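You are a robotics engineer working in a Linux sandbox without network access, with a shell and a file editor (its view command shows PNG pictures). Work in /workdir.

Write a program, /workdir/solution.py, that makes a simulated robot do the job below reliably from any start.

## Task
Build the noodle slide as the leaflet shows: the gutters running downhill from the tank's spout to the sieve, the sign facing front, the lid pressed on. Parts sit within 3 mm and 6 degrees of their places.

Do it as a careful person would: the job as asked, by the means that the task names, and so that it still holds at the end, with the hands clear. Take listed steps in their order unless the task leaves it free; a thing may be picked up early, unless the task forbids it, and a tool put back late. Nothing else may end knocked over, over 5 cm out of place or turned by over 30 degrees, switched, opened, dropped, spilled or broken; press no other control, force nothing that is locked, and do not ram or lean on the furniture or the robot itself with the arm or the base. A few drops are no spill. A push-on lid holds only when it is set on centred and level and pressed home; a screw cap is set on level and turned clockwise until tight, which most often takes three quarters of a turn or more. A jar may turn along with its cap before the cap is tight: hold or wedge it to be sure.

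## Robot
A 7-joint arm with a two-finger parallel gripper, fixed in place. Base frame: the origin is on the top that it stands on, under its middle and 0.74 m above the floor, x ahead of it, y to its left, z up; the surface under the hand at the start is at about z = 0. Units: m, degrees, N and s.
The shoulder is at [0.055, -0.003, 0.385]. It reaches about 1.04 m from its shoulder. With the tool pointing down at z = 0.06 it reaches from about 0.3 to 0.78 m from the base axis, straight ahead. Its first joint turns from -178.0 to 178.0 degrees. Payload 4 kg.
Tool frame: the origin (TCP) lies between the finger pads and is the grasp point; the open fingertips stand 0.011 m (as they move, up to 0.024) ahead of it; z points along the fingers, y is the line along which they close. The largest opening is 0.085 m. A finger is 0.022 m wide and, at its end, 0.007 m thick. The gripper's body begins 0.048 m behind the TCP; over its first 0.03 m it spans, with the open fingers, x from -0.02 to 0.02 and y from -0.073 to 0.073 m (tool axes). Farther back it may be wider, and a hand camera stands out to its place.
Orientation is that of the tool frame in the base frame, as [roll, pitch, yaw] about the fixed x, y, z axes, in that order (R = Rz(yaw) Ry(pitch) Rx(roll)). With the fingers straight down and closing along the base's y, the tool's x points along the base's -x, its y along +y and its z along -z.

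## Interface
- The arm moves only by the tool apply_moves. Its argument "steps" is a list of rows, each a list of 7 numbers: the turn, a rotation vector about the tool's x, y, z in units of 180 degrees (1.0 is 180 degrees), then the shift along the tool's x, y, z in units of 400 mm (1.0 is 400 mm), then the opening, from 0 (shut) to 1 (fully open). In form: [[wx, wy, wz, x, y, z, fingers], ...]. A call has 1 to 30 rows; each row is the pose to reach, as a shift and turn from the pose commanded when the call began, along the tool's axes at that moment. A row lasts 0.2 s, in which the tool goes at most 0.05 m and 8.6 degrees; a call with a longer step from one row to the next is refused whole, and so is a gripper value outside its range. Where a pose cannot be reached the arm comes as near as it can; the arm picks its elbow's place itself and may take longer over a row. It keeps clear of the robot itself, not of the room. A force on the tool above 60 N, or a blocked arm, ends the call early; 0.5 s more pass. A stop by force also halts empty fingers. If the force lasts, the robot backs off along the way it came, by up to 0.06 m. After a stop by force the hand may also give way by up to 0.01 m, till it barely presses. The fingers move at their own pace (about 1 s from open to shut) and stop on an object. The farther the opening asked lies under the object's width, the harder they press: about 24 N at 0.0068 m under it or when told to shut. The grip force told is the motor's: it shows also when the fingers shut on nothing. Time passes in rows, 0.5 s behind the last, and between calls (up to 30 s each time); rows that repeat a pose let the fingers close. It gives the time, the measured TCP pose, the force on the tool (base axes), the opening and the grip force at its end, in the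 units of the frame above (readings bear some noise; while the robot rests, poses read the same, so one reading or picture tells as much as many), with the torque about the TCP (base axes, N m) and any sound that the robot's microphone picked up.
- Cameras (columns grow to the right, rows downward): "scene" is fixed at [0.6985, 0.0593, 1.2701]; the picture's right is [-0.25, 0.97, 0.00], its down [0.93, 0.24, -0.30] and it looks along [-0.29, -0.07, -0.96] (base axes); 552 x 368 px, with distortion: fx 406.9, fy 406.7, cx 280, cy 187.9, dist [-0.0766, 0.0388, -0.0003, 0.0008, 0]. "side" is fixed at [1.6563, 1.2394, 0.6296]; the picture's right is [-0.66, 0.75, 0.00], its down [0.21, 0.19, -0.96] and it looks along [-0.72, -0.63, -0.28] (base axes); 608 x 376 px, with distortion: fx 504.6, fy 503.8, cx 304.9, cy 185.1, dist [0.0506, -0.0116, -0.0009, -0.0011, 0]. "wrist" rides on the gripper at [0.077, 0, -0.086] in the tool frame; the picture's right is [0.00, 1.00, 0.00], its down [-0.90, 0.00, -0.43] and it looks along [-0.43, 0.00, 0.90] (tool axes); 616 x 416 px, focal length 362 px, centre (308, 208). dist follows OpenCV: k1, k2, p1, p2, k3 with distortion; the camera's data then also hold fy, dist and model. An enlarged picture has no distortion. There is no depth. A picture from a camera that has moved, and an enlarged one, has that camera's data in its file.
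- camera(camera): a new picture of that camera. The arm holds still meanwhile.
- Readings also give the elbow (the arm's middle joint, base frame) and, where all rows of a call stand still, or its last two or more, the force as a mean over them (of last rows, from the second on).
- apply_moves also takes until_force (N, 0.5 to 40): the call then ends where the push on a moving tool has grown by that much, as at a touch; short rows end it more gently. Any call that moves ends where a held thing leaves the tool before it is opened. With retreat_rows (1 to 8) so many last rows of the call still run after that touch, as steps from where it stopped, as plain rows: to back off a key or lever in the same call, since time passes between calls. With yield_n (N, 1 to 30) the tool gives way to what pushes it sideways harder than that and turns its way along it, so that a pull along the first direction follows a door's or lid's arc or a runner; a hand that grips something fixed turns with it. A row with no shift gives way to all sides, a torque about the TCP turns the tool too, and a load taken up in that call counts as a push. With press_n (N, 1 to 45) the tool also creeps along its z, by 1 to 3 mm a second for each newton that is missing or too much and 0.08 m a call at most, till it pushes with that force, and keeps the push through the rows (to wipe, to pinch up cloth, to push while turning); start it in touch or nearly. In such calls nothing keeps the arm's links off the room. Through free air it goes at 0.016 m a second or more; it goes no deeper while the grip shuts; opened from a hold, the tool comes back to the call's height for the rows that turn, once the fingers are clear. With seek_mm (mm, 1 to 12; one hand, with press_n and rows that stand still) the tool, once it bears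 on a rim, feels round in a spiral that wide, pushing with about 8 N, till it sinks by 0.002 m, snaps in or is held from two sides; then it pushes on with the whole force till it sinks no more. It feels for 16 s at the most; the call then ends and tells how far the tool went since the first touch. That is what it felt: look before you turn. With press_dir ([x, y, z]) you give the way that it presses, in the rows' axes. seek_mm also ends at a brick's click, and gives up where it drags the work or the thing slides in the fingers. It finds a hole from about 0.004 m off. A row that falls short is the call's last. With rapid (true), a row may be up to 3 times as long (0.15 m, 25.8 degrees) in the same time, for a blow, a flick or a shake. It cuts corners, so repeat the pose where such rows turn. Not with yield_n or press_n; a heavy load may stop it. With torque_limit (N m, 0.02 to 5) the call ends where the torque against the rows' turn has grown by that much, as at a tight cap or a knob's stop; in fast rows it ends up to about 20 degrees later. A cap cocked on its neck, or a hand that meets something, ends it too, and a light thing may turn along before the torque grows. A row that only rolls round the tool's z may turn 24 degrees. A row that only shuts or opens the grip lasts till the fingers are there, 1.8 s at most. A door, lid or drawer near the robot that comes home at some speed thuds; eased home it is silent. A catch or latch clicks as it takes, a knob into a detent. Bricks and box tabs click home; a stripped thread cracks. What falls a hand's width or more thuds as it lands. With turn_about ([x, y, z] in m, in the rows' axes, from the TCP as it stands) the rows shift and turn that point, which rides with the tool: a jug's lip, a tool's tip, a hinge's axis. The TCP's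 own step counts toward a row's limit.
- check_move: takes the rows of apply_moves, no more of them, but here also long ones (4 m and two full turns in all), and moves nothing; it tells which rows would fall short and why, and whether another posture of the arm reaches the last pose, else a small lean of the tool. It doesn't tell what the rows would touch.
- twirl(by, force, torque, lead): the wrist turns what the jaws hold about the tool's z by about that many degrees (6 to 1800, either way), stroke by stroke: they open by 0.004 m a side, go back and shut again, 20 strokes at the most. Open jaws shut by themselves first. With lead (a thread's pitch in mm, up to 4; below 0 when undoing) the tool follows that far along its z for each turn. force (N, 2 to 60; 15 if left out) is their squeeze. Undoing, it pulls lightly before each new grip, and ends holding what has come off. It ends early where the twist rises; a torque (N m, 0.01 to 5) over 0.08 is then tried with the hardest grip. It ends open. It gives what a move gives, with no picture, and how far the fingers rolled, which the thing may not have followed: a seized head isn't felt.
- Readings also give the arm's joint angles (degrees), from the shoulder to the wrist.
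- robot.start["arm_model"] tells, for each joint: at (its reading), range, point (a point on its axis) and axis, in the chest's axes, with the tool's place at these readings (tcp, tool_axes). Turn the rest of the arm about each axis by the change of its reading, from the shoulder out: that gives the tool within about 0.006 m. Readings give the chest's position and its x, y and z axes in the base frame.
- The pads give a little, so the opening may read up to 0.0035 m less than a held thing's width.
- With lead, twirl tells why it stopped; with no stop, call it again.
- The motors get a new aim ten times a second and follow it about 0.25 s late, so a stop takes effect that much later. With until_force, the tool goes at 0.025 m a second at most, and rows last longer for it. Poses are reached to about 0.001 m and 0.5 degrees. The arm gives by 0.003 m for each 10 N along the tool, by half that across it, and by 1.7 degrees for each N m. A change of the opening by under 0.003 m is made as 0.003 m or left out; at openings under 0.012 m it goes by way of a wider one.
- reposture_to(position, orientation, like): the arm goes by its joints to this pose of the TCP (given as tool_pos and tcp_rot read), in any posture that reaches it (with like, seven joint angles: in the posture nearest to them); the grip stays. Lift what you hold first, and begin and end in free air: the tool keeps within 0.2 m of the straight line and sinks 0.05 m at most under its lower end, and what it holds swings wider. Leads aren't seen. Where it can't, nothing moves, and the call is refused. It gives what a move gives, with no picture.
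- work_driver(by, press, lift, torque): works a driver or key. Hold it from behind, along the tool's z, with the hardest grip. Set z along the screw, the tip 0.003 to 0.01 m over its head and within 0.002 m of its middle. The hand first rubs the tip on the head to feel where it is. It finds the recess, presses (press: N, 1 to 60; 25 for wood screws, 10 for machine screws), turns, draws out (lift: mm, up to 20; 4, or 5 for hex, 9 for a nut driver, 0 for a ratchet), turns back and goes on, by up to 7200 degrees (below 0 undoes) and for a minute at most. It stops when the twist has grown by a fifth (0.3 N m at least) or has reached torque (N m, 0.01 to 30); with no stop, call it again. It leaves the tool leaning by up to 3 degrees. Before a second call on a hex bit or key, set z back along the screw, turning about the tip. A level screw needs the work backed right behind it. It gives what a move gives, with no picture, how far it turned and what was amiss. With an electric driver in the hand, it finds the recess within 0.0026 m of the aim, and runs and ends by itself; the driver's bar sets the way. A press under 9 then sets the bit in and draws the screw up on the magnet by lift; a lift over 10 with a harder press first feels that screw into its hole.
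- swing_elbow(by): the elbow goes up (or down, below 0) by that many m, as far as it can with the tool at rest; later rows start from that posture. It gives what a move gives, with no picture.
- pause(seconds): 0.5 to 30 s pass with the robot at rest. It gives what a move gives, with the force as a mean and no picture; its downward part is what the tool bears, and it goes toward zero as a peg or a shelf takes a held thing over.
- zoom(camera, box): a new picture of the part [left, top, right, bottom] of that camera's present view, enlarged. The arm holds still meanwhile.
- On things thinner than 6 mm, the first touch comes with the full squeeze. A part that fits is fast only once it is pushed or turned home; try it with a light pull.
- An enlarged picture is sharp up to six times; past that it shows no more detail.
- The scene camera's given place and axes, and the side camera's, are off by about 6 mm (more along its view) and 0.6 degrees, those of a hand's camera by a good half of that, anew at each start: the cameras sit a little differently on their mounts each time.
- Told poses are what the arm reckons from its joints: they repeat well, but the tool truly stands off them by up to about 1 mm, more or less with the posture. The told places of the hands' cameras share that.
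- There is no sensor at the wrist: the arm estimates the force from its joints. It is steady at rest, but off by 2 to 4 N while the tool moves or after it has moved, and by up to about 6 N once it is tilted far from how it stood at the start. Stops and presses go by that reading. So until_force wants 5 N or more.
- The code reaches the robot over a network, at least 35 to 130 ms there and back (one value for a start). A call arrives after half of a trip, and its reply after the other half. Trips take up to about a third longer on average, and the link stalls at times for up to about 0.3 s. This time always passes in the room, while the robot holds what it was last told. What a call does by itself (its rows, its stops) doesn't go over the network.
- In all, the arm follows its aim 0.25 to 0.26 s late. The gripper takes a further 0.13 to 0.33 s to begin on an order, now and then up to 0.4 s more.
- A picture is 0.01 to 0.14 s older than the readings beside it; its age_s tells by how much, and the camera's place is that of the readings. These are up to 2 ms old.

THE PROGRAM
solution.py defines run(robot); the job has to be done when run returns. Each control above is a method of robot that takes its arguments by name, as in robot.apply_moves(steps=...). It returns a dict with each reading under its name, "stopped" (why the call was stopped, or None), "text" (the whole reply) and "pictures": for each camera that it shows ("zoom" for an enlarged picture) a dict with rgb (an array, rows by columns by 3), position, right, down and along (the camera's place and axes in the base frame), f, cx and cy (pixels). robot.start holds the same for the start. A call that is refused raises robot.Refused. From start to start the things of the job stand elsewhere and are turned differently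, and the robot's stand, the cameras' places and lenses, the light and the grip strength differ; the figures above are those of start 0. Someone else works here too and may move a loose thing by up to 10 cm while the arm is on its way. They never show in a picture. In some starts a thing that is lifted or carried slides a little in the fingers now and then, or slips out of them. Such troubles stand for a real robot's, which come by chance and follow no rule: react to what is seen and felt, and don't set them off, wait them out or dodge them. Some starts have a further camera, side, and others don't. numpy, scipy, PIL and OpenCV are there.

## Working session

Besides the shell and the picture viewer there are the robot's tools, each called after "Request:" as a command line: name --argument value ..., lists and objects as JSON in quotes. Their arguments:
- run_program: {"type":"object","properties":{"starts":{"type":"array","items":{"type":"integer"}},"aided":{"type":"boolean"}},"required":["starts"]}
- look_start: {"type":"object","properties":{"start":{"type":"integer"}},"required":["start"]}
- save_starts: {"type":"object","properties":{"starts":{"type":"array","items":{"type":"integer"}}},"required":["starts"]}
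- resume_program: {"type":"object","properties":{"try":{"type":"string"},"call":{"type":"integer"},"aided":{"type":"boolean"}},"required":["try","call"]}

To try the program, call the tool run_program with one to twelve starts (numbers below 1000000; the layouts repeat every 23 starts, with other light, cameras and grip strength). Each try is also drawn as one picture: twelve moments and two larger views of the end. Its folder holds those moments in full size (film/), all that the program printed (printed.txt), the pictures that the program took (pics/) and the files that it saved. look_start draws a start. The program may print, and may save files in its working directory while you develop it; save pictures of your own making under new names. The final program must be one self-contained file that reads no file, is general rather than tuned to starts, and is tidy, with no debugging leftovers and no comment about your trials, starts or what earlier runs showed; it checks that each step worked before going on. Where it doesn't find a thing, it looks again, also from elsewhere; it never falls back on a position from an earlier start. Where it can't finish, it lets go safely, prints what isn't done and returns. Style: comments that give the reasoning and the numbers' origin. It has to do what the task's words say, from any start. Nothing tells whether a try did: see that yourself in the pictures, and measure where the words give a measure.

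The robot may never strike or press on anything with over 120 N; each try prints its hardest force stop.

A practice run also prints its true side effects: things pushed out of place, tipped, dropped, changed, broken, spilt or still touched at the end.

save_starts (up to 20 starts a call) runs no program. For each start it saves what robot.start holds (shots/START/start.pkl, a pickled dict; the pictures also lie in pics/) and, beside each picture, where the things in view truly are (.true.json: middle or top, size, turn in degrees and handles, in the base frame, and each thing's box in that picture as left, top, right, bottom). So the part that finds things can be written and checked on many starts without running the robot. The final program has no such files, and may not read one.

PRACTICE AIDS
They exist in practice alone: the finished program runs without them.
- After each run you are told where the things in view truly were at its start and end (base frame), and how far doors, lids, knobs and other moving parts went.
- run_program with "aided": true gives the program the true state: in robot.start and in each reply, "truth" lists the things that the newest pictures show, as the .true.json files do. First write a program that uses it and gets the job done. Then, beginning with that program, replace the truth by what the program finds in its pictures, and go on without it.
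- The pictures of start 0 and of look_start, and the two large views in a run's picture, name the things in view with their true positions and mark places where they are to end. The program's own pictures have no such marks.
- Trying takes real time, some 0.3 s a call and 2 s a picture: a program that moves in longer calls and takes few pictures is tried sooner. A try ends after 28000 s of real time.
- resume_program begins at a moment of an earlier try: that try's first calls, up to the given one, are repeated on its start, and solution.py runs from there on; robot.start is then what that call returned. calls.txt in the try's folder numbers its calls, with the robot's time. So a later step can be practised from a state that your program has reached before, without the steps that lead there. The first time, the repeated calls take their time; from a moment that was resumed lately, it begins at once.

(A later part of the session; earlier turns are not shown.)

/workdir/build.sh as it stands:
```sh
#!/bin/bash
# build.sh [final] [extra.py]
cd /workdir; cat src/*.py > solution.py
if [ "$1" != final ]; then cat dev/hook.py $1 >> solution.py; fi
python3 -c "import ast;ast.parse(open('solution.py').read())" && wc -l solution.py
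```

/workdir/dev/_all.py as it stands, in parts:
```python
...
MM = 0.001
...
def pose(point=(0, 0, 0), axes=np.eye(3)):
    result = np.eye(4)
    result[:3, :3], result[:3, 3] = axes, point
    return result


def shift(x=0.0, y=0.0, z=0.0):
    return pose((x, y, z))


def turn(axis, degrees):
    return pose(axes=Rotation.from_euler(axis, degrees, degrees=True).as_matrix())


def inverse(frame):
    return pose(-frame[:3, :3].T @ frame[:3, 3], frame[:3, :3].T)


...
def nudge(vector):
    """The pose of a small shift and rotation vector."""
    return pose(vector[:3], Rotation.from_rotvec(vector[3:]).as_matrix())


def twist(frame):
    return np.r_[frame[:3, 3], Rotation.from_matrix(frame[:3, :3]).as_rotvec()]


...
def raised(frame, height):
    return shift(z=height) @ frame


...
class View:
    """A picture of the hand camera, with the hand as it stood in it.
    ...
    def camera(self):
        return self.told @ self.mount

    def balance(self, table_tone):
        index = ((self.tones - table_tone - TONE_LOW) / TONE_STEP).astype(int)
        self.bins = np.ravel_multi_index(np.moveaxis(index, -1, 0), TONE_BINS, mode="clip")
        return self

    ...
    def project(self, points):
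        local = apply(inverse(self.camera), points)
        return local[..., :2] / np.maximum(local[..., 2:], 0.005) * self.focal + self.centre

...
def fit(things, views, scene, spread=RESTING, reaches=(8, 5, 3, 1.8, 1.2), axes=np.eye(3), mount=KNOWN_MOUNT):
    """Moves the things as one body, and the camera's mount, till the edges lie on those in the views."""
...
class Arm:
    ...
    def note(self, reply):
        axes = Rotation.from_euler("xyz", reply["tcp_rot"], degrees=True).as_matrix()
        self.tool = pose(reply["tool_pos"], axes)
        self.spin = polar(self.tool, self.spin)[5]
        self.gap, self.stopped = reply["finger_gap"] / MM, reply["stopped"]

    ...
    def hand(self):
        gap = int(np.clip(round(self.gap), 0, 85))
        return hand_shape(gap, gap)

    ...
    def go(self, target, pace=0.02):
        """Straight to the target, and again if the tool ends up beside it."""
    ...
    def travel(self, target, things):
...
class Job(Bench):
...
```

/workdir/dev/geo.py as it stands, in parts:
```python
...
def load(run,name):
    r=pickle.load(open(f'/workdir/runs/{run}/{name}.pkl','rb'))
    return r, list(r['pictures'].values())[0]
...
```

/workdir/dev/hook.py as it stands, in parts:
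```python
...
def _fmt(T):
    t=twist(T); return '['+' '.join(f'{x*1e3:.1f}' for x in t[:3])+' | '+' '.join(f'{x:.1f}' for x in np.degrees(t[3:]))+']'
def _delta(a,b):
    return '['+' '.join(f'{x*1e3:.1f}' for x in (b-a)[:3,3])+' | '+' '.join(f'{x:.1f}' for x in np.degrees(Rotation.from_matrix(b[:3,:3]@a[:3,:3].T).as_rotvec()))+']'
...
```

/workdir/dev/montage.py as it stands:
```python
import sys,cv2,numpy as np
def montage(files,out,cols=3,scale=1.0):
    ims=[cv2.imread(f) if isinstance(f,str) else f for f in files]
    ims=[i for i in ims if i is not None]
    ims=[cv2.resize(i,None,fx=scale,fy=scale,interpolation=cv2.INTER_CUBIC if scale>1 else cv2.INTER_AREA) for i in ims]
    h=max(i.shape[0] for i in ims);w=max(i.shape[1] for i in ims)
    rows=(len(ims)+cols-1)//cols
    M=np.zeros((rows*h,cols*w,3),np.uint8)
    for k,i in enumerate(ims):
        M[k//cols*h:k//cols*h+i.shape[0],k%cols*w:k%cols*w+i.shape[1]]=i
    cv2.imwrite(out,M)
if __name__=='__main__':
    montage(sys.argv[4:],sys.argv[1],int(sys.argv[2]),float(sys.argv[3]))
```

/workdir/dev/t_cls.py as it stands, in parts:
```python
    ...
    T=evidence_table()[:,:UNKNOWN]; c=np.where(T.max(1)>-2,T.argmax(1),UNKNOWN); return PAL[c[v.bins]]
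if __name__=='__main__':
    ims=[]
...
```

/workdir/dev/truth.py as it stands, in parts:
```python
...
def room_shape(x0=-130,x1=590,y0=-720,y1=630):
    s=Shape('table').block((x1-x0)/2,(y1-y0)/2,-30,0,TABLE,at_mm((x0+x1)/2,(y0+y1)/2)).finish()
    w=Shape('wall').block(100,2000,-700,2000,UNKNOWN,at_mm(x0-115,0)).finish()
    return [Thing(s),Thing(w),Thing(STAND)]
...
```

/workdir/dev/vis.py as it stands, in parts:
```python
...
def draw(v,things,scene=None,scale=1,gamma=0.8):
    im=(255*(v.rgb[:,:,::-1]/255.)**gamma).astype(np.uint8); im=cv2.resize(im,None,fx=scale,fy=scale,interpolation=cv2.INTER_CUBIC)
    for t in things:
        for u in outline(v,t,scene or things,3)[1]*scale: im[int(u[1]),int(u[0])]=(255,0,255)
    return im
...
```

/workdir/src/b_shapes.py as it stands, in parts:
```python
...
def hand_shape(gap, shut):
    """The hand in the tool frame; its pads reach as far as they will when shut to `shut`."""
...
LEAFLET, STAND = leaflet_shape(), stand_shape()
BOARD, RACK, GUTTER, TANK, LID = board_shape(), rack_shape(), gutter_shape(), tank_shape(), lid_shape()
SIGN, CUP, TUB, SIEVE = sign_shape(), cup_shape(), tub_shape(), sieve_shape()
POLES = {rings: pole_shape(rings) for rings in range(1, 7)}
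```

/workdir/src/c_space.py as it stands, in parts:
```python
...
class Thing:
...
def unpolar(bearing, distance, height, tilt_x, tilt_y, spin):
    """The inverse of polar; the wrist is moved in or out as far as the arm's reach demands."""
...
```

```bash
cd /workdir && cut -c1-210 runs/011_start1/log.txt | grep -v "^  #.*camera" | sed -n '1,200p' | awk '!/^  #/ || NR>118 || NR<14'
```

```text
  #1 t=1.8 n=6  [0.4876, 0.1638, 0.4505] F [-2.0, 0.0, 0.3] gap 0.0851 q [ -7  26 -46  73  18  89 144]  joints allow a turn about the tool's z of: [340.0, -60.0] chest position: [0.0002, -0.0, 0.3847] chest axe
  #2 t=3.2 n=4  [0.4878, 0.1646, 0.4499] F [-1.7, -1.0, 0.8] gap 0.0851 q [ -6  26 -46  72  18  89 144]  joints allow a turn about the tool's z of: [340.0, -60.0] chest position: [0.0002, -0.0, 0.3847] chest ax
  #3 t=4.6 n=4  [0.4878, 0.1635, 0.4497] F [-1.2, -0.3, 0.3] gap 0.0851 q [ -7  26 -46  73  18  89 144]  joints allow a turn about the tool's z of: [340.0, -60.0] chest position: [0.0002, -0.0, 0.3847] chest ax
  #4 t=5.9 n=4  [0.4885, 0.1647, 0.45] F [-1.1, -1.1, 0.6] gap 0.0851 q [ -6  26 -46  72  18  89 144]  joints allow a turn about the tool's z of: [340.0, -60.0] chest position: [0.0002, -0.0, 0.3847] chest axes
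   at [0.6 0.6 0.0 | 0.0 0.0 0.0]
  #5 t=10.5 n=20  [0.14, 0.453, 0.5206] F [-0.7, -1.4, -0.8] gap 0.0851 q [ 55  12 -35  76  11  80 -19]  joints allow a turn about the tool's z of: [150.0, -230.0] chest position: [0.0002, -0.0, 0.3847] chest a
  #6 t=11.9 n=4  [0.1404, 0.4536, 0.5196] F [-0.5, -2.4, -0.3] gap 0.0851 q [ 54  12 -35  77  11  79 -19]  joints allow a turn about the tool's z of: [140.0, -230.0] chest position: [0.0002, -0.0, 0.3847] chest
  #7 t=13.3 n=4  [0.1392, 0.4537, 0.5196] F [-0.3, -1.8, 0.2] gap 0.0851 q [ 55  11 -35  77  12  79 -19]  joints allow a turn about the tool's z of: [130.0, -230.0] chest position: [0.0002, -0.0, 0.3847] chest 
  #8 t=14.7 n=4  [0.1403, 0.4525, 0.5199] F [-0.3, -0.5, 0.6] gap 0.0851 q [ 54  12 -35  77  11  79 -19]  joints allow a turn about the tool's z of: [150.0, -230.0] chest position: [0.0002, -0.0, 0.3847] chest 
  #9 t=16.1 n=4  [0.1396, 0.4535, 0.52] F [-0.8, 0.5, 0.6] gap 0.0851 q [ 55  12 -35  76  11  80 -19]  joints allow a turn about the tool's z of: [140.0, -230.0] chest position: [0.0002, -0.0, 0.3847] chest axe
   at [-0.3 0.1 0.0 | -0.2 0.2 -0.0]
  #11 t=18.8 n=10  [0.3717, 0.3307, 0.5204] F [-1.3, -0.6, -0.8] gap 0.0851 q [ 34  10 -20  77   9  80 -24]  joints allow a turn about the tool's z of: [150.0, -240.0] chest position: [0.0002, -0.0, 0.3847] che
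  #12 t=20.1 n=4  [0.3722, 0.3314, 0.5196] F [-1.4, -0.6, -0.9] gap 0.0851 q [ 35  10 -20  77  10  80 -24]  joints allow a turn about the tool's z of: [150.0, -240.0] chest position: [0.0002, -0.0, 0.3847] ches
   at [0.3 0.2 0.3 | -0.4 -0.0 -0.3]
   at [0.4 0.1 -0.1 | 0.3 0.3 0.1]
   at [-0.7 0.1 -0.3 | -0.3 -0.2 0.1]
   at [0.2 -0.5 1.0 | 0.2 -0.0 -0.2]
   at [-0.7 0.3 -0.2 | 0.1 -0.3 -0.3]
   find leaflet [74.7 -391.3 -3.4 | -0.0 0.0 -0.8]
   find rack [171.9 359.8 0.1 | -0.0 0.0 90.1]
   find 6-ring pole [142.1 329.8 7.2 | 0.0 -0.0 0.8]
   find 5-ring pole [141.9 269.8 7.1 | 0.0 -0.0 2.9]
   find 4-ring pole [142.1 389.9 7.1 | -0.0 -0.0 4.1]
   find 3-ring pole [201.9 329.7 7.1 | 0.0 0.0 3.9]
   find gutter [150.1 -414.8 0.1 | -0.0 -0.0 -110.0]
   find gutter [498.9 -366.6 0.2 | -0.0 -0.1 -109.2]
   find gutter [323.0 -391.7 0.1 | 0.0 0.0 80.3]
   find gutter [409.8 -396.6 0.1 | -0.0 0.0 89.3]
   find gutter [242.6 -432.4 0.2 | 0.0 0.0 90.0]
   find tub [267.5 560.5 0.1 | 0.0 -0.0 -2.2]
   find sieve [326.7 408.4 0.2 | 0.0 -0.0 -0.6]
   find tank [380.6 -583.1 0.1 | -0.0 0.0 90.7]
   find 2-ring pole [29.4 410.4 -0.0 | -0.0 -0.0 -11.7]
   find 1-ring pole [409.8 558.0 0.1 | -0.0 0.0 46.2]
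   find sign [142.0 454.5 7.0 | -0.0 -0.1 89.5]
   find cup [152.9 155.2 -0.0 | -0.0 0.0 5.1]
   find cup [517.1 309.5 0.1 | 0.0 -0.0 1.9]
   find lid [467.7 419.0 0.1 | 0.0 -0.0 0.5]
   refine rack q=0.86 [-0.0 -0.0 0.0 | -0.0 -0.0 -0.0] 
   refine 6-ring pole q=0.75 [0.1 0.1 0.1 | 0.0 -0.0 -0.2]  TRUE-err [ 2.1 -0.3 -0.2] yaw 0.6 tilt 0
   refine 5-ring pole q=0.80 [0.1 0.1 0.1 | 0.0 -0.0 0.3]  TRUE-err [ 1.9 -0.2 -0.3] yaw 3.2 tilt 0
   refine 4-ring pole q=0.65 [0.1 -0.0 0.0 | 0.0 -0.0 -0.7]  TRUE-err [ 2.1 -0.1 -0.4] yaw 3.3 tilt 0
   refine 3-ring pole q=0.71 [-0.0 0.0 0.1 | 0.0 0.0 0.0]  TRUE-err [ 1.9 -0.4 -0.3] yaw 3.9 tilt 0
   refine gutter q=0.81 [0.0 0.0 0.1 | -0.0 0.0 0.0]  TRUE-err [2.5 0.2 0. ] yaw 0.0 tilt 0
   refine gutter q=0.80 [-0.0 -0.0 0.2 | -0.0 -0.0 -0.0]  TRUE-err [3.2 0.3 0.3] yaw -0.2 tilt 0
   refine gutter q=0.86 [-0.0 0.0 0.1 | 0.0 0.0 0.0]  TRUE-err [ 2.9  0.3 -0. ] yaw 0.3 tilt 0
   refine gutter q=0.85 [-0.0 0.0 0.1 | -0.0 -0.0 0.0]  TRUE-err [2.8 0.5 0.1] yaw 0.3 tilt 0
   refine gutter q=0.84 [0.0 0.0 0.1 | -0.0 0.0 -0.0]  TRUE-err [ 2.7 -0.3  0.1] yaw -0.1 tilt 0
   refine tub q=0.59 [0.0 0.0 0.1 | 0.0 -0.0 -0.7]  TRUE-err [1.5 0.5 0.3] yaw 0.0 tilt 0
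   refine sieve q=0.68 [0.0 -0.0 0.1 | 0.0 -0.0 0.3]  TRUE-err [1.7 0.4 0.3] yaw 0.0 tilt 0
   refine tank q=0.71 [0.0 0.0 0.1 | -0.0 -0.0 0.0] 
   refine 2-ring pole q=0.59 [-0.3 -0.1 0.0 | -0.0 -0.0 -2.7]  TRUE-err [ 2.1 -0.7 -0.5] yaw 1.6 tilt 0
   refine 1-ring pole q=0.60 [-0.0 -0.0 0.1 | -0.0 0.0 -0.8]  TRUE-err [ 1.8  1.  -0.4] yaw 0.4 tilt 0
   refine sign q=0.70 [0.1 0.0 -0.0 | 0.0 -0.0 0.1] 
   refine cup q=0.60 [-0.0 0.1 0.0 | -0.0 0.0 1.3]  TRUE-err [ 1.9  0.3 -0. ] yaw 0.0 tilt 0
   refine cup q=0.54 [0.0 -0.0 0.1 | -0.0 -0.0 7.6]  TRUE-err [3.  0.5 0.3] yaw 0.0 tilt 0
   refine lid q=0.60 [-0.0 -0.0 0.1 | 0.0 -0.0 0.1] 
   at [-0.4 -0.3 -0.0 | 0.0 -0.1 0.3]
   at [-0.4 0.5 -0.0 | 0.0 0.1 0.0]
   at [0.2 -0.5 -0.2 | -0.1 -0.1 0.3]
   refine leaflet q=0.71 [-0.3 -0.2 0.1 | -0.0 -0.0 0.2] 
   refine rack q=0.85 [-0.7 -0.4 0.2 | 0.0 -0.0 0.1] 
   refine 6-ring pole q=0.77 [-0.1 0.2 0.1 | 0.0 -0.0 -0.3]  TRUE-err [ 1.9 -0.1 -0.2] yaw 0.3 tilt 0
   refine 5-ring pole q=0.78 [-0.2 -0.2 -0.0 | -0.0 0.0 0.3]  TRUE-err [ 1.8 -0.4 -0.3] yaw 3.5 tilt 0
   refine 4-ring pole q=0.64 [-0.4 0.0 -0.0 | 0.0 0.0 -2.7]  TRUE-err [ 1.8 -0.1 -0.4] yaw 0.6 tilt 0
   refine 3-ring pole q=0.71 [-0.4 -0.0 0.0 | -0.0 0.0 -0.7]  TRUE-err [ 1.6 -0.4 -0.3] yaw 3.3 tilt 0
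   refine gutter q=0.80 [-0.0 0.1 0.2 | 0.0 0.0 0.1]  TRUE-err [2.5 0.3 0.2] yaw 0.1 tilt 0
   refine gutter q=0.79 [-0.3 1.0 0.2 | -0.0 -0.0 0.0]  TRUE-err [2.9 1.3 0.5] yaw -0.2 tilt 0
   refine gutter q=0.85 [-0.1 0.6 0.1 | 0.0 0.0 0.1]  TRUE-err [2.8 0.9 0.1] yaw 0.3 tilt 0
   refine gutter q=0.84 [-0.1 0.8 0.2 | 0.0 -0.0 0.1]  TRUE-err [2.7 1.3 0.3] yaw 0.4 tilt 0
   refine gutter q=0.84 [0.0 0.6 0.2 | -0.0 0.0 0.1]  TRUE-err [2.8 0.2 0.3] yaw 0.0 tilt 0
   refine tub q=0.59 [-0.9 -0.5 0.2 | 0.0 -0.0 -1.0]  TRUE-err [ 0.5 -0.1  0.5] yaw 0.0 tilt 0
   refine sieve q=0.68 [-0.8 -0.1 0.3 | 0.0 -0.0 0.0]  TRUE-err [0.9 0.2 0.6] yaw 0.0 tilt 0
   refine tank q=0.68 [0.2 1.0 0.1 | 0.0 -0.0 0.1] 
   refine 2-ring pole q=0.58 [-0.1 -0.1 0.0 | -0.0 -0.0 2.2]  TRUE-err [ 2.  -0.8 -0.5] yaw 3.7 tilt 0
   refine 1-ring pole q=0.62 [-1.0 -0.4 0.1 | 0.0 0.0 -2.7]  TRUE-err [ 0.9  0.6 -0.3] yaw -2.3 tilt 0
   refine sign q=0.67 [-0.5 -0.1 0.0 | 0.0 0.0 -0.1] 
   refine cup q=0.57 [-0.6 -0.5 0.1 | -0.0 0.0 -1.2]  TRUE-err [ 1.3 -0.2  0.1] yaw 0.0 tilt 0
   refine cup q=0.54 [-0.9 -0.0 0.1 | -0.0 -0.0 10.6]  TRUE-err [2.2 0.5 0.4] yaw 0.0 tilt 0
   refine lid q=0.59 [-1.0 -0.1 0.1 | 0.0 -0.0 1.2] 
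SURVEY mount [-0.9 -2.6 -1.5 | -0.2 0.2 0.1] tone [-0.1604  0.0127  4.9929] area [-0.135 -0.71   0.595  0.64 ] board [363.1 -31.5 0.2 | -0.1 -0.0 91.4]  TRUE-err [ 2.1  0.5 -0.1] yaw 0.4 tilt 0 cpu 18
STEP cup in its ring cpu 18
 PICK cup [516.2 309.5 0.4 | -0.0 -0.1 20.1] opening 67 polar [34.17  0.55  0.04 -0.02 -0.05  0.95]
  #60 t=110.9 n=3  [0.3638, -0.0205, 0.1106] F [-1.5, -0.7, 0.2] gap 0.0672 q [-15  37 -15 133  40  14  55]  mean force: [-1.39, -0.59, 0.17] joints allow a turn about the tool's z of: [350.0, -160.0] chest pos
  #61 t=114.1 n=13  [0.516, 0.3102, 0.1151] F [-1.2, -0.8, 0.1] gap 0.0672 q [30 52 -7 83  8 46 -5]  joints allow a turn about the tool's z of: [220.0, -220.0] chest position: [0.0002, -0.0, 0.3847] chest axes:
  #62 t=115.5 n=4  [0.5157, 0.3091, 0.1155] F [-0.1, -1.7, 0.4] gap 0.0672 q [30 52 -7 84  8 45 -5]  joints allow a turn about the tool's z of: [220.0, -220.0] chest position: [0.0002, -0.0, 0.3847] chest axes:
  #63 t=116.9 n=4  [0.5166, 0.309, 0.1143] F [-1.6, -0.4, 0.3] gap 0.0672 q [30 52 -7 84  8 45 -5]  joints allow a turn about the tool's z of: [220.0, -220.0] chest position: [0.0002, -0.0, 0.3847] chest axes: 
  #64 t=118.3 n=4  [0.5153, 0.3101, 0.1138] F [-0.1, -0.2, -0.3] gap 0.0672 q [30 52 -7 84  8 45 -5]  joints allow a turn about the tool's z of: [220.0, -220.0] chest position: [0.0002, -0.0, 0.3847] chest axes
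  #65 t=119.7 n=4  [0.5163, 0.3094, 0.1139] F [-0.4, -0.2, 0.4] gap 0.0672 q [30 52 -7 83  8 45 -5]  joints allow a turn about the tool's z of: [220.0, -220.0] chest position: [0.0002, -0.0, 0.3847] chest axes:
   at [0.2 -0.1 -0.5 | -0.0 0.3 -0.2]
   refine cup q=0.60 [-0.4 0.4 0.2 | -0.0 0.0 1.4]  TRUE-err [1.8 0.9 0.6] yaw 0.0 tilt 0
  #67 t=121.2 n=4  [0.5133, 0.3085, 0.1153] F [-0.9, -1.2, 0.0] gap 0.0672 q [30 52 -7 84  8 46 -5]  joints allow a turn about the tool's z of: [220.0, -220.0] chest position: [0.0002, -0.0, 0.3847] chest axes:
  #68 t=122.6 n=4  [0.5152, 0.3098, 0.1142] F [-1.2, -1.1, 0.6] gap 0.0672 q [30 52 -7 84  8 45 -5]  joints allow a turn about the tool's z of: [220.0, -220.0] chest position: [0.0002, -0.0, 0.3847] chest axes:
  #69 t=124.0 n=4  [0.5156, 0.3099, 0.1148] F [-1.4, -0.6, -0.4] gap 0.0672 q [30 52 -7 84  8 45 -5]  joints allow a turn about the tool's z of: [220.0, -220.0] chest position: [0.0002, -0.0, 0.3847] chest axes
  #70 t=125.4 n=4  [0.5156, 0.3098, 0.1146] F [-1.0, -0.1, -0.3] gap 0.0672 q [30 52 -7 84  8 45 -5]  joints allow a turn about the tool's z of: [220.0, -220.0] chest position: [0.0002, -0.0, 0.3847] chest axes
  #71 t=129.6 n=18 {'until_force': 8} [0.5161, 0.3098, 0.0389] F [-0.5, -1.0, 0.7] gap 0.0672 q [31 60 -6 84  9 37 -5]  joints allow a turn about the tool's z of: [220.0, -220.0] chest position: [0.0002, -0.0, 
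   feel False left [0.3 -0.1 -0.6 | -0.1 -0.0 0.2]
  #72 t=130.9 n=4  [0.5161, 0.3099, 0.0403] F [-1.5, -1.5, -0.3] gap 0.0672 q [31 60 -6 84  8 37 -6]  joints allow a turn about the tool's z of: [220.0, -220.0] chest position: [0.0002, -0.0, 0.3847] chest axes
  #73 t=132.3 n=4  [0.5159, 0.3098, 0.0391] F [-1.3, -1.4, -0.1] gap 0.0672 q [31 60 -6 84  9 37 -5]  joints allow a turn about the tool's z of: [220.0, -220.0] chest position: [0.0002, -0.0, 0.3847] chest axes
  #74 t=133.7 n=4  [0.5151, 0.3099, 0.0394] F [-1.3, -0.6, -0.7] gap 0.0672 q [31 60 -6 84  9 37 -5]  joints allow a turn about the tool's z of: [220.0, -220.0] chest position: [0.0002, -0.0, 0.3847] chest axes
  #75 t=135.1 n=4  [0.516, 0.3096, 0.0396] F [-0.9, -0.2, 0.5] gap 0.0672 q [30 60 -6 83  8 38 -5]  joints allow a turn about the tool's z of: [220.0, -220.0] chest position: [0.0002, -0.0, 0.3847] chest axes: 
   at [0.2 -0.3 0.1 | 0.0 0.5 -0.3]
  #77 t=137.0 n=3  [0.516, 0.3096, 0.0398] F [-0.9, -0.4, 0.7] gap 0.0488 q [30 60 -6 83  8 38 -5]  mean force: [-0.92, -0.28, 0.69] joints allow a turn about the tool's z of: [220.0, -220.0] chest position: [0
  #78 t=138.8 n=6  [0.5165, 0.3099, 0.0701] F [-2.1, 0.1, -1.0] gap 0.0488 q [30 56 -7 83  8 41 -5]  joints allow a turn about the tool's z of: [220.0, -220.0] chest position: [0.0002, -0.0, 0.3847] chest axes:
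  #79 t=140.2 n=4  [0.5153, 0.3096, 0.0694] F [-1.4, -0.7, -0.6] gap 0.0488 q [30 57 -7 83  8 41 -5]  joints allow a turn about the tool's z of: [220.0, -220.0] chest position: [0.0002, -0.0, 0.3847] chest axes
  #80 t=141.6 n=4  [0.5164, 0.3098, 0.0701] F [-0.8, 0.1, -0.6] gap 0.0488 q [30 57 -7 83  8 41 -5]  joints allow a turn about the tool's z of: [220.0, -220.0] chest position: [0.0002, -0.0, 0.3847] chest axes:
  #81 t=142.9 n=4  [0.5163, 0.3098, 0.0701] F [-0.7, 0.0, -0.6] gap 0.0488 q [30 57 -7 83  8 41 -5]  joints allow a turn about the tool's z of: [220.0, -220.0] chest position: [0.0002, -0.0, 0.3847] chest axes:
   at [0.3 0.2 0.3 | 0.1 -0.1 0.0]
 PUT cup polar [-6.87  0.3   0.07 -0.05 -0.13 -6.72]
   refine cup q=0.69 [-4.3 -4.0 -4.6 | -0.3 -0.0 -0.8]  TRUE-err [-0.5 -1.3 -3.6] yaw 0.0 tilt 0
  #83 t=144.5 n=4  [0.5159, 0.309, 0.1002] F [-1.4, -0.1, -2.0] gap 0.0488 q [30 53 -7 83  8 44 -5]  joints allow a turn about the tool's z of: [220.0, -220.0] chest position: [0.0002, -0.0, 0.3847] chest axes:
  #84 t=147.9 n=14  [0.3663, -0.0377, 0.1001] F [-0.9, 0.4, -0.7] gap 0.0488 q [ -8  37  -1 133  -1  10  -5]  joints allow a turn about the tool's z of: [240.0, -260.0] chest position: [0.0002, -0.0, 0.3847] ch
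  #85 t=149.3 n=4  [0.3669, -0.0378, 0.0944] F [-0.9, -0.5, -0.7] gap 0.0488 q [ -8  38   0 133  -1   9  -5]  joints allow a turn about the tool's z of: [240.0, -260.0] chest position: [0.0002, -0.0, 0.3847] ch
  #86 t=150.7 n=4  [0.3659, -0.0378, 0.0941] F [-1.1, -0.4, -0.2] gap 0.0488 q [ -8  38   0 133  -1   9  -5]  joints allow a turn about the tool's z of: [240.0, -260.0] chest position: [0.0002, -0.0, 0.3847] ch
  #87 t=152.1 n=4  [0.3661, -0.0368, 0.0941] F [-2.1, -1.2, -0.6] gap 0.0488 q [ -8  39   0 132  -1  10  -5]  joints allow a turn about the tool's z of: [240.0, -260.0] chest position: [0.0002, -0.0, 0.3847] ch
  #88 t=153.5 n=4  [0.3664, -0.0378, 0.0936] F [-2.0, -0.8, -0.5] gap 0.0488 q [ -8  39   0 133  -1   8  -5]  joints allow a turn about the tool's z of: [250.0, -260.0] chest position: [0.0002, -0.0, 0.3847] ch
   at [0.2 -0.1 -0.4 | -0.0 -0.1 -0.1]
   refine cup q=0.15 [-5.8 1.3 0.8 | 1.5 7.0 -0.4]  TRUE-err [-3.6  1.8 -4.2] yaw 0.0 tilt 0
!! TROUBLE in put it isn't in the fingers as it was
Traceback (most recent call last):
  File "solution.py", line 1341, in run
    try: _run(_Proxy(robot))
         ~~~~^^^^^^^^^^^^^^^
  File "solution.py", line 1277, in run
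    job.do(step)
    ~~~~~~^^^^^^
  File "solution.py", line 1313, in g
    try: r=f(self,*a,**k)
           ~^^^^^^^^^^^^^
  File "solution.py", line 1269, in do
    return self.put(thing, step, grip, goal)
           ~~~~~~~~^^^^^^^^^^^^^^^^^^^^^^^^^
  File "solution.py", line 1313, in g
    try: r=f(self,*a,**k)
           ~^^^^^^^^^^^^^
  File "solution.py", line 1244, in put
    self.check_board(self.check_load(thing))
                     ~~~~~~~~~~~~~~~^^^^^^^
  File "solution.py", line 1224, in check_load
    raise Trouble("it isn't in the fingers as it was")
<run_path>.Trouble: it isn't in the fingers as it was
```

```bash
cd /workdir && sed -i "s/extra=\[l for l in r\['text'\].split('\\\\n') if not l.startswith(('time:',/extra=[l for l in r['text'].split('\\\\n') if not l.startswith(('joints allow','chest','mean force','time:',/" dev/hook.py && grep -c "joints allow" dev/hook.py; ls runs/011_start1/pics | grep png | tr '\n' ' '; cat > dev/rep.py <<'E'
from vis import *
SH={s.name:s for s in [BOARD,RACK,GUTTER,TANK,LID,SIGN,CUP,TUB,SIEVE,LEAFLET,STAND,*POLES.values()]}
class Run:
    def __init__(s,name):
        s.dir=sorted(glob.glob(f'/workdir/runs/{name}*'))[0]; s.S=pickle.load(open(s.dir+'/state.pkl','rb')); s.files=[f for f in sorted(glob.glob(s.dir+'/pics/*_wrist.png'),key=lambda f:int(f.split('/')[-1].split('_')[0])) if '/000_' not in f]
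        s.files=s.files[-len(s.S):]; s.calls=[x['call'] for x in s.S]; s.final=s.S[-1]['after']
    def things(s,snap):
        a=s.final['area']; R=room_shape(*(a.T.ravel()*1000))[:2]
        return R+[Thing(SH[n],p.copy()) for n,p in snap['things'] if n in SH]
    def view(s,call,mount=None):
        i=s.calls.index(call); x=s.S[i]; p=json.load(open(s.files[i][:-3]+'json')); p={k:np.array(v) if isinstance(v,list) else v for k,v in p.items()}; p['rgb']=cv2.imread(s.files[i])[:,:,::-1]
        g=int(np.clip(round(x['gap']),0,85)); v=View(p,Thing(hand_shape(g,g),x['tool']),s.final['mount'].copy() if mount is None else mount).balance(s.final['tone']); v.rgb=p['rgb']; v.told=x['told']; v.state=x
        return v
    def show(s,call,which='after',scale=1):
        v=s.view(call); W=s.things(v.state[which]); 
        if v.state['load'] and which=='before':
            t=min((t for t in W if t.shape.name==v.state['load'][0]),key=lambda t:0); 
        im=draw(v,W[3:],W,scale); cv2.putText(im,str(call),(5,18),0,.6,(0,255,255),1); return im
def fitted(r,call,scale=1):
    v=r.view(call); W=r.things(v.state['before']); shown=[]
    for name,pre,post,q in v.state['fits']:
        t=min((t for t in W if t.shape.name==name),key=lambda t:np.linalg.norm(t.pose[:3,3]-pre[:3,3])); t.pose=post; shown.append(t)
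    im=draw(v,W[3:],W,scale); cv2.putText(im,f'{call} '+' '.join(f'{f[3]:.2f}' for f in v.state['fits']),(5,18),0,.6,(0,255,255),1); return im
if __name__=='__main__':
    r=Run(sys.argv[2]); calls=[int(a) for a in sys.argv[3:]]
    if not calls: print(r.calls); sys.exit()
    montage([fitted(r,min(r.calls,key=lambda c:abs(c-k))) for k in calls],f'/workdir/view/{sys.argv[1]}.png',2 if len(calls) in (2,4) else 3,1.25 if len(calls) in (1,2,4) else .85)
E
cd dev; python3 rep.py r11a 011 66 76 82 89
```

```text
1
000_scene.png 000_side.png 000_wrist.png 012_wrist.png 020_wrist.png 027_wrist.png 035_wrist.png 042_wrist.png 050_wrist.png 058_wrist.png 065_wrist.png 074_wrist.png 083_wrist.png 095_wrist.png 102_wrist.png 110_wrist.png 
```

View /workdir/view/r11a.png

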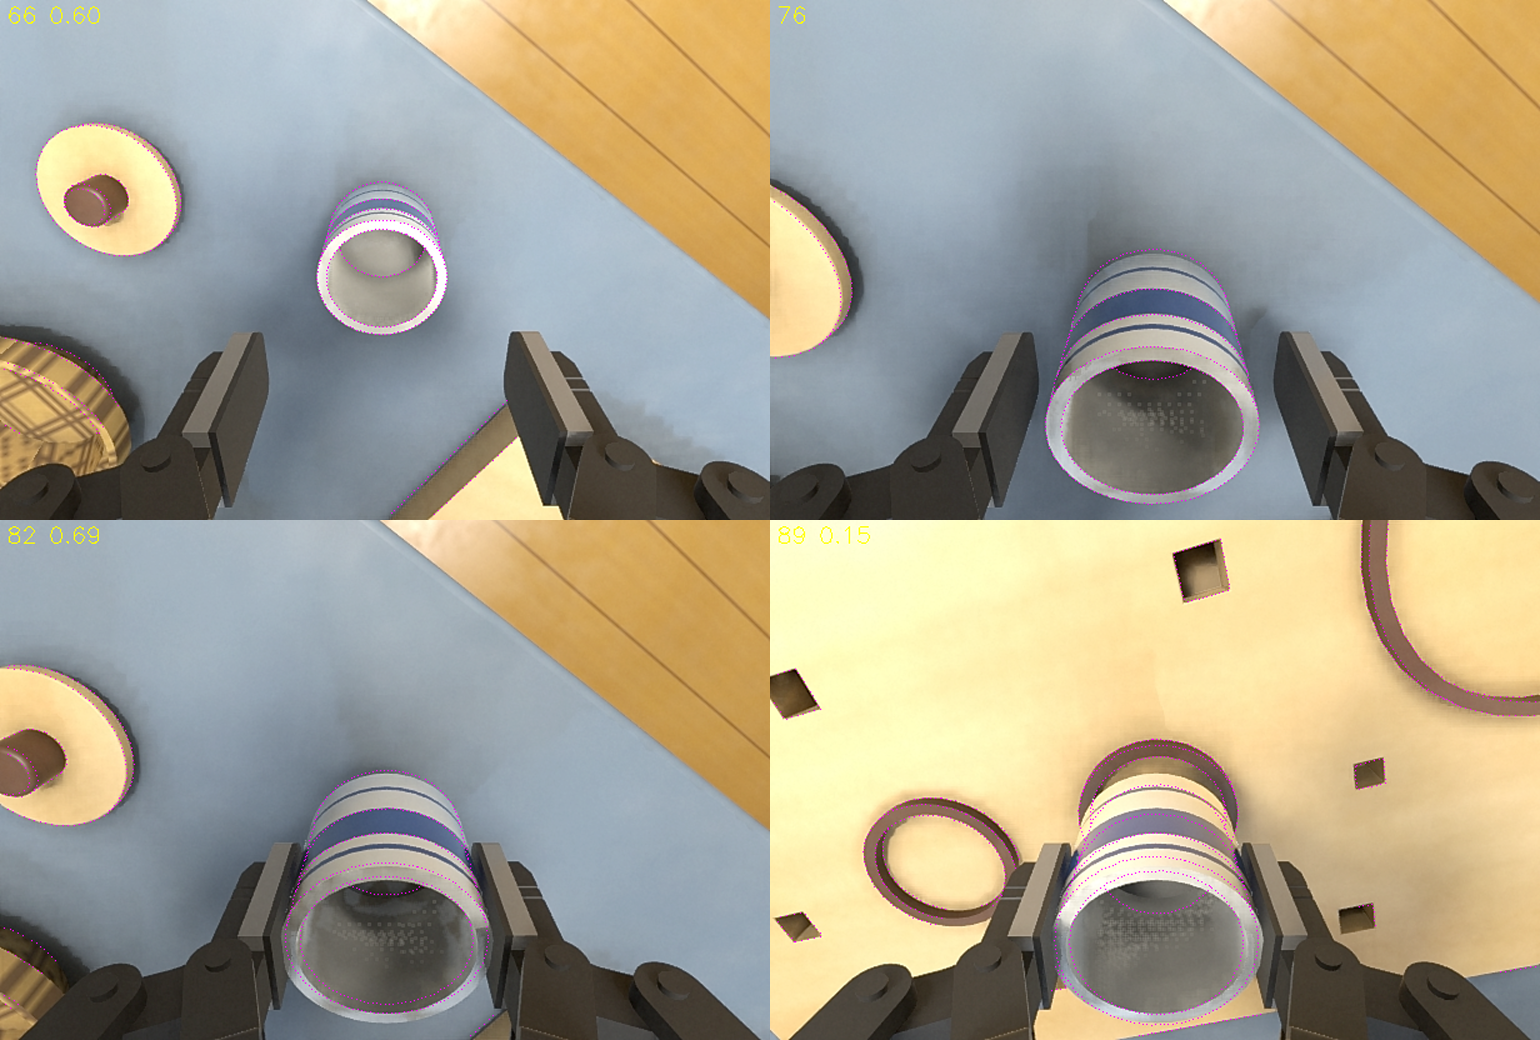

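```bash
cd /workdir && cat > dev/x_prec.py <<'E'
def _run(robot):
    job=Job(robot); arm=job.arm
    arm.go(raised(arm.tool,0.12)); arm.travel(unpolar(0,.36,.3,0,0,0),job.things)
    cmd=[arm.tool.copy()]; rng=np.random.default_rng(1); out=open('prec.txt','w')
    def mv(T,n,hold=0,tag=''):
        d=twist(inverse(cmd[0])@T); rows=[[*(d[3:]*k/np.pi),*(d[:3]*k/.4),1] for k in list(np.arange(1,n+1)/n)+[1]*hold]
        r=robot.apply_moves(steps=np.round(rows,6).tolist()); arm.note(r); cmd[0]=T
        print(tag,'step',_fmt(nudge(d)),'err',_delta(T,arm.tool),r['joint angles'],file=out)
    T0=cmd[0].copy()
    for k in range(3): mv(T0,3,0,'hold')
    r=robot.pause(seconds=3); arm.note(r); print('pause',_delta(T0,arm.tool),file=out)
    for k in range(8): mv(shift(*(rng.normal(size=3)*.015))@T0,4,0,'mid')
    mv(cmd[0],5,0,'hold')
    for k in range(6): mv(shift(*(rng.normal(size=3)*.015))@T0,12,2,'slow')
    T1=cmd[0].copy()
    for k in range(6): mv(shift(x=.0003*(k+1))@T1,1,0,'tinyx')
    T1=cmd[0].copy()
    for k in range(6): mv(shift(z=-.003*(k+1))@T1,2,0,'down')
    T1=cmd[0].copy()
    for k in range(4): mv(T1@turn('y',.3*(k+1)),1,0,'pitch')
E
./build.sh dev/x_prec.py
```

```text
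1365 solution.py
```

Request:
run_program --starts '[1]'

```text
start 1: the program ran to its end; ended at 74 s after 45 calls; force stops 0; side effects: none; picture: runs/012_start1/film.png
truly, at the start (base frame, m): slide board middle [0.361, -0.032, 0.016], turned 91.0 degrees; one ring bamboo pole middle [0.408, 0.557, 0.038], turned 135.0 degrees; two ring bamboo pole middle [0.027, 0.411, 0.058], turned -106.0 degrees; three ring bamboo pole middle [0.2, 0.33, 0.085], turned 90.0 degrees; four ring bamboo pole middle [0.14, 0.39, 0.105], turned 90.0 degrees; five ring bamboo pole middle [0.14, 0.27, 0.125], turned 90.0 degrees; six ring bamboo pole middle [0.14, 0.33, 0.145], turned 90.0 degrees; bamboo gutter middle [0.496, -0.366, 0.024], turned -109.0 degrees; bamboo gutter middle [0.407, -0.398, 0.024], turned 89.0 degrees; bamboo gutter middle [0.32, -0.393, 0.024], turned 80.0 degrees; bamboo gutter middle [0.24, -0.433, 0.024], turned 90.0 degrees; bamboo gutter middle [0.148, -0.414, 0.024], turned -110.0 degrees; wooden tub middle [0.266, 0.56, 0.018], turned 85.0 degrees; noodle sieve middle [0.325, 0.408, 0.018], turned 62.0 degrees; dipping cup middle [0.151, 0.155, 0.024], turned -163.0 degrees; dipping cup middle [0.514, 0.309, 0.024], turned -145.0 degrees
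truly, at the end (base frame, m): slide board middle [0.361, -0.032, 0.016], turned 91.0 degrees; one ring bamboo pole middle [0.408, 0.557, 0.038], turned 135.0 degrees; two ring bamboo pole middle [0.027, 0.411, 0.058], turned -106.0 degrees; three ring bamboo pole middle [0.2, 0.33, 0.085], turned 90.0 degrees; four ring bamboo pole middle [0.14, 0.39, 0.105], turned 90.0 degrees; five ring bamboo pole middle [0.14, 0.27, 0.125], turned 90.0 degrees; six ring bamboo pole middle [0.14, 0.33, 0.145], turned 90.0 degrees; bamboo gutter middle [0.496, -0.366, 0.024], turned -109.0 degrees; bamboo gutter middle [0.407, -0.398, 0.024], turned 89.0 degrees; bamboo gutter middle [0.32, -0.393, 0.024], turned 80.0 degrees; bamboo gutter middle [0.24, -0.433, 0.024], turned 90.0 degrees; bamboo gutter middle [0.148, -0.414, 0.024], turned -110.0 degrees; wooden tub middle [0.266, 0.56, 0.018], turned 85.0 degrees; noodle sieve middle [0.325, 0.408, 0.018], turned 62.0 degrees; dipping cup middle [0.151, 0.155, 0.024], turned -163.0 degrees; dipping cup middle [0.514, 0.309, 0.024], turned -145.0 degrees
calls 45 cpu 0
```

```bash
cd /workdir && cat runs/012_start1/prec.txt
```

```text
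hold step [0.0 0.0 0.0 | 0.0 0.0 0.0] err [0.0 0.0 0.1 | 0.0 0.0 0.0] [-5.2, 14.5, -6.1, 111.1, 1.9, 54.4, -1.9]
hold step [0.0 0.0 0.0 | 0.0 0.0 0.0] err [0.0 0.0 0.1 | 0.0 0.0 0.0] [-5.2, 14.5, -6.1, 111.1, 1.9, 54.4, -1.9]
hold step [0.0 0.0 0.0 | 0.0 0.0 0.0] err [0.0 0.0 0.1 | 0.0 0.0 0.0] [-5.2, 14.5, -6.1, 111.1, 1.9, 54.4, -1.9]
pause [0.0 0.0 0.1 | 0.0 0.0 0.0]
mid step [5.2 -12.3 -5.0 | 0.0 0.0 0.0] err [0.6 0.7 -0.6 | -0.1 -0.1 -0.0] [-3.5, 14.9, -6.6, 109.6, 2.1, 55.5, -4.1]
mid step [-24.7 -1.3 -1.7 | 0.0 0.0 0.0] err [0.1 0.4 0.1 | 0.0 -0.1 -0.0] [-3.6, 11.6, -6.8, 113.6, 1.7, 54.8, -4.1]
mid step [11.5 4.9 1.2 | 0.0 0.0 0.0] err [0.2 -0.0 -0.5 | 0.0 0.0 0.0] [-4.1, 13.2, -6.5, 111.8, 1.8, 55.0, -3.3]
mid step [12.5 8.3 -2.7 | 0.0 0.0 0.0] err [0.2 0.1 -0.4 | 0.0 0.0 0.0] [-5.0, 14.4, -6.0, 109.5, 1.8, 56.1, -1.9]
mid step [-15.5 2.9 15.4 | 0.0 0.0 0.0] err [0.3 0.0 -0.4 | 0.0 -0.1 -0.0] [-5.4, 13.9, -5.9, 113.8, 1.8, 52.4, -1.5]
mid step [20.0 -3.0 -2.8 | 0.0 0.0 0.0] err [0.4 -0.2 -0.6 | 0.0 0.0 0.0] [-4.8, 16.1, -5.8, 110.0, 2.1, 54.0, -2.1]
mid step [-20.7 4.5 -4.5 | 0.0 0.0 0.0] err [0.0 -0.0 -0.0 | -0.0 -0.1 -0.1] [-5.7, 13.1, -5.8, 113.1, 1.7, 53.8, -1.0]
mid step [7.6 -23.3 -15.0 | 0.0 0.0 0.0] err [0.3 0.1 -0.1 | -0.1 -0.1 -0.0] [-2.7, 12.9, -6.8, 110.1, 1.9, 57.0, -5.0]
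hold step [0.0 0.0 0.0 | 0.0 0.0 0.0] err [0.4 -0.2 -0.3 | 0.0 0.0 0.0] [-2.7, 12.9, -6.8, 110.1, 1.9, 57.0, -4.9]
slow step [-36.5 47.7 17.7 | 0.0 0.0 0.0] err [0.1 0.0 -0.4 | 0.0 -0.1 0.0] [-9.1, 9.9, -4.4, 117.9, 1.0, 52.1, 4.2]
slow step [34.3 -31.5 -5.9 | 0.0 0.0 0.0] err [0.3 -0.2 -0.6 | 0.0 0.0 0.0] [-4.5, 13.5, -5.8, 111.9, 1.7, 54.6, -2.2]
slow step [38.1 19.9 8.9 | 0.0 0.0 0.0] err [0.2 -0.1 -0.5 | 0.0 0.0 0.0] [-6.3, 18.8, -4.8, 106.2, 1.9, 55.0, 0.6]
slow step [-1.1 -26.4 -15.6 | 0.0 0.0 0.0] err [0.6 -0.0 -1.0 | 0.0 0.0 0.0] [-3.1, 17.5, -5.6, 104.8, 2.0, 57.7, -3.3]
slow step [-38.4 34.4 7.4 | 0.0 0.0 0.0] err [0.3 -0.2 -0.2 | 0.0 -0.1 0.0] [-7.9, 13.5, -4.4, 112.0, 1.3, 54.5, 2.8]
slow step [9.3 -6.3 12.8 | 0.0 0.0 0.0] err [0.2 0.3 -0.7 | 0.0 0.0 0.0] [-6.8, 15.7, -4.6, 111.9, 1.6, 52.5, 1.4]
tinyx step [0.3 0.0 0.0 | 0.0 0.0 0.0] err [-0.1 0.3 -0.6 | 0.0 0.0 0.0] [-6.8, 15.6, -4.6, 111.9, 1.6, 52.5, 1.4]
tinyx step [0.3 0.0 0.0 | 0.0 0.0 0.0] err [0.9 -0.1 -0.6 | 0.0 0.0 0.0] [-6.8, 15.8, -4.6, 111.7, 1.6, 52.5, 1.3]
tinyx step [0.3 0.0 0.0 | 0.0 0.0 0.0] err [0.6 -0.1 -0.6 | 0.0 0.0 0.0] [-6.8, 15.8, -4.6, 111.7, 1.6, 52.5, 1.4]
tinyx step [0.3 0.0 0.0 | 0.0 0.0 0.0] err [0.3 -0.1 -0.5 | 0.0 0.0 0.0] [-6.8, 15.8, -4.6, 111.7, 1.6, 52.5, 1.4]
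tinyx step [0.3 0.0 0.0 | 0.0 0.0 0.0] err [-0.0 -0.1 -0.6 | 0.0 0.0 0.0] [-6.8, 15.8, -4.6, 111.7, 1.6, 52.5, 1.4]
tinyx step [0.3 0.0 0.0 | 0.0 0.0 0.0] err [0.5 -0.1 -0.7 | 0.0 0.0 0.0] [-6.8, 15.9, -4.6, 111.5, 1.6, 52.6, 1.3]
down step [0.0 0.0 3.0 | 0.0 0.0 0.0] err [0.2 0.2 -0.6 | 0.0 0.0 0.0] [-6.7, 16.1, -4.6, 111.9, 1.7, 52.0, 1.3]
down step [0.0 0.0 3.0 | 0.0 0.0 0.0] err [0.2 0.1 -0.7 | 0.0 0.0 0.0] [-6.7, 16.5, -4.5, 112.2, 1.7, 51.4, 1.3]
down step [0.0 0.0 3.0 | 0.0 0.0 0.0] err [0.4 0.0 -0.5 | 0.0 0.0 0.0] [-6.7, 16.7, -4.5, 112.4, 1.7, 50.9, 1.2]
down step [0.0 0.0 3.0 | 0.0 0.0 0.0] err [0.6 0.0 -0.3 | 0.0 0.0 0.0] [-6.6, 17.0, -4.5, 112.7, 1.8, 50.4, 1.2]
down step [0.0 0.0 3.0 | 0.0 0.0 0.0] err [0.5 0.3 -0.7 | 0.0 0.0 0.0] [-6.6, 17.3, -4.5, 113.0, 1.8, 49.7, 1.1]
down step [0.0 0.0 3.0 | 0.0 0.0 0.0] err [0.6 0.1 -0.5 | 0.0 0.0 0.0] [-6.6, 17.6, -4.5, 113.2, 1.8, 49.2, 1.1]
pitch step [0.0 0.0 0.0 | -0.0 0.3 -0.0] err [0.6 0.1 -0.4 | 0.0 0.3 0.0] [-6.6, 17.5, -4.5, 113.3, 1.8, 49.2, 1.1]
pitch step [0.0 0.0 0.0 | 0.0 0.3 -0.0] err [0.8 0.1 -0.3 | -0.1 0.0 -0.0] [-6.6, 17.2, -4.5, 113.7, 1.8, 48.5, 1.1]
pitch step [0.0 0.0 0.0 | -0.0 0.3 0.0] err [0.6 0.1 -0.3 | -0.1 0.3 -0.0] [-6.6, 17.2, -4.5, 113.7, 1.8, 48.5, 1.1]
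pitch step [0.0 0.0 0.0 | 0.0 0.3 0.0] err [0.3 0.2 -0.5 | -0.1 0.2 -0.0] [-6.6, 16.9, -4.5, 114.2, 1.8, 47.9, 1.1]
```

```bash
cd /workdir/dev && cat > t_prof.py <<'E'
from rep import *
def profile(r,call,name,rad,zs,k=0):
    v=r.view(call); W=r.things(v.state['after']); t=min((t for t in W if t.shape.name==name),key=lambda t:np.linalg.norm(t.middle-v.hand.pose[:3,3]))
    fit([t],[v],W,reaches=(1.5,1,1)); d=v.camera[:3,3]-t.middle; a0=np.arctan2(d[1],d[0])
    out=[]
    for z in zs:
        P=np.array([t.pose[:3,3]+[rad*np.cos(a)*MM,rad*np.sin(a)*MM,z*MM] for a in a0+np.linspace(-.4,.4,9)]); u=(v.project(P)-.5).astype(np.float32)
        out.append(cv2.remap(v.rgb,u[None],None,cv2.INTER_LINEAR)[0].mean(0))
    return np.array(out)
if __name__=='__main__':
    r=Run('011'); zs=np.arange(0,48.1,.5); p=profile(r,76,'cup',24.45,zs); print(' '.join(f'{z:g}:{x:.0f}' for z,x in zip(zs,p[:,0])))
E
python3 t_prof.py
```

```text
0:84 0.5:83 1:83 1.5:81 2:79 2.5:78 3:84 3.5:100 4:113 4.5:117 5:118 5.5:117 6:118 6.5:119 7:119 7.5:119 8:120 8.5:123 9:125 9.5:126 10:128 10.5:132 11:136 11.5:128 12:97 12.5:61 13:54 13.5:69 14:113 14.5:139 15:144 15.5:143 16:143 16.5:143 17:143 17.5:143 18:144 18.5:145 19:146 19.5:148 20:149 20.5:150 21:151 21.5:152 22:153 22.5:154 23:158 23.5:158 24:114 24.5:62 25:52 25.5:53 26:53 26.5:53 27:52 27.5:52 28:52 28.5:52 29:52 29.5:52 30:52 30.5:51 31:51 31.5:50 32:50 32.5:51 33:51 33.5:52 34:51 34.5:51 35:51 35.5:70 36:138 36.5:179 37:176 37.5:176 38:177 38.5:178 39:181 39.5:181 40:115 40.5:54 41:50 41.5:71 42:155 42.5:188 43:184 43.5:183 44:183 44.5:183 45:183 45.5:183 46:183 46.5:184 47:184 47.5:185 48:184
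```

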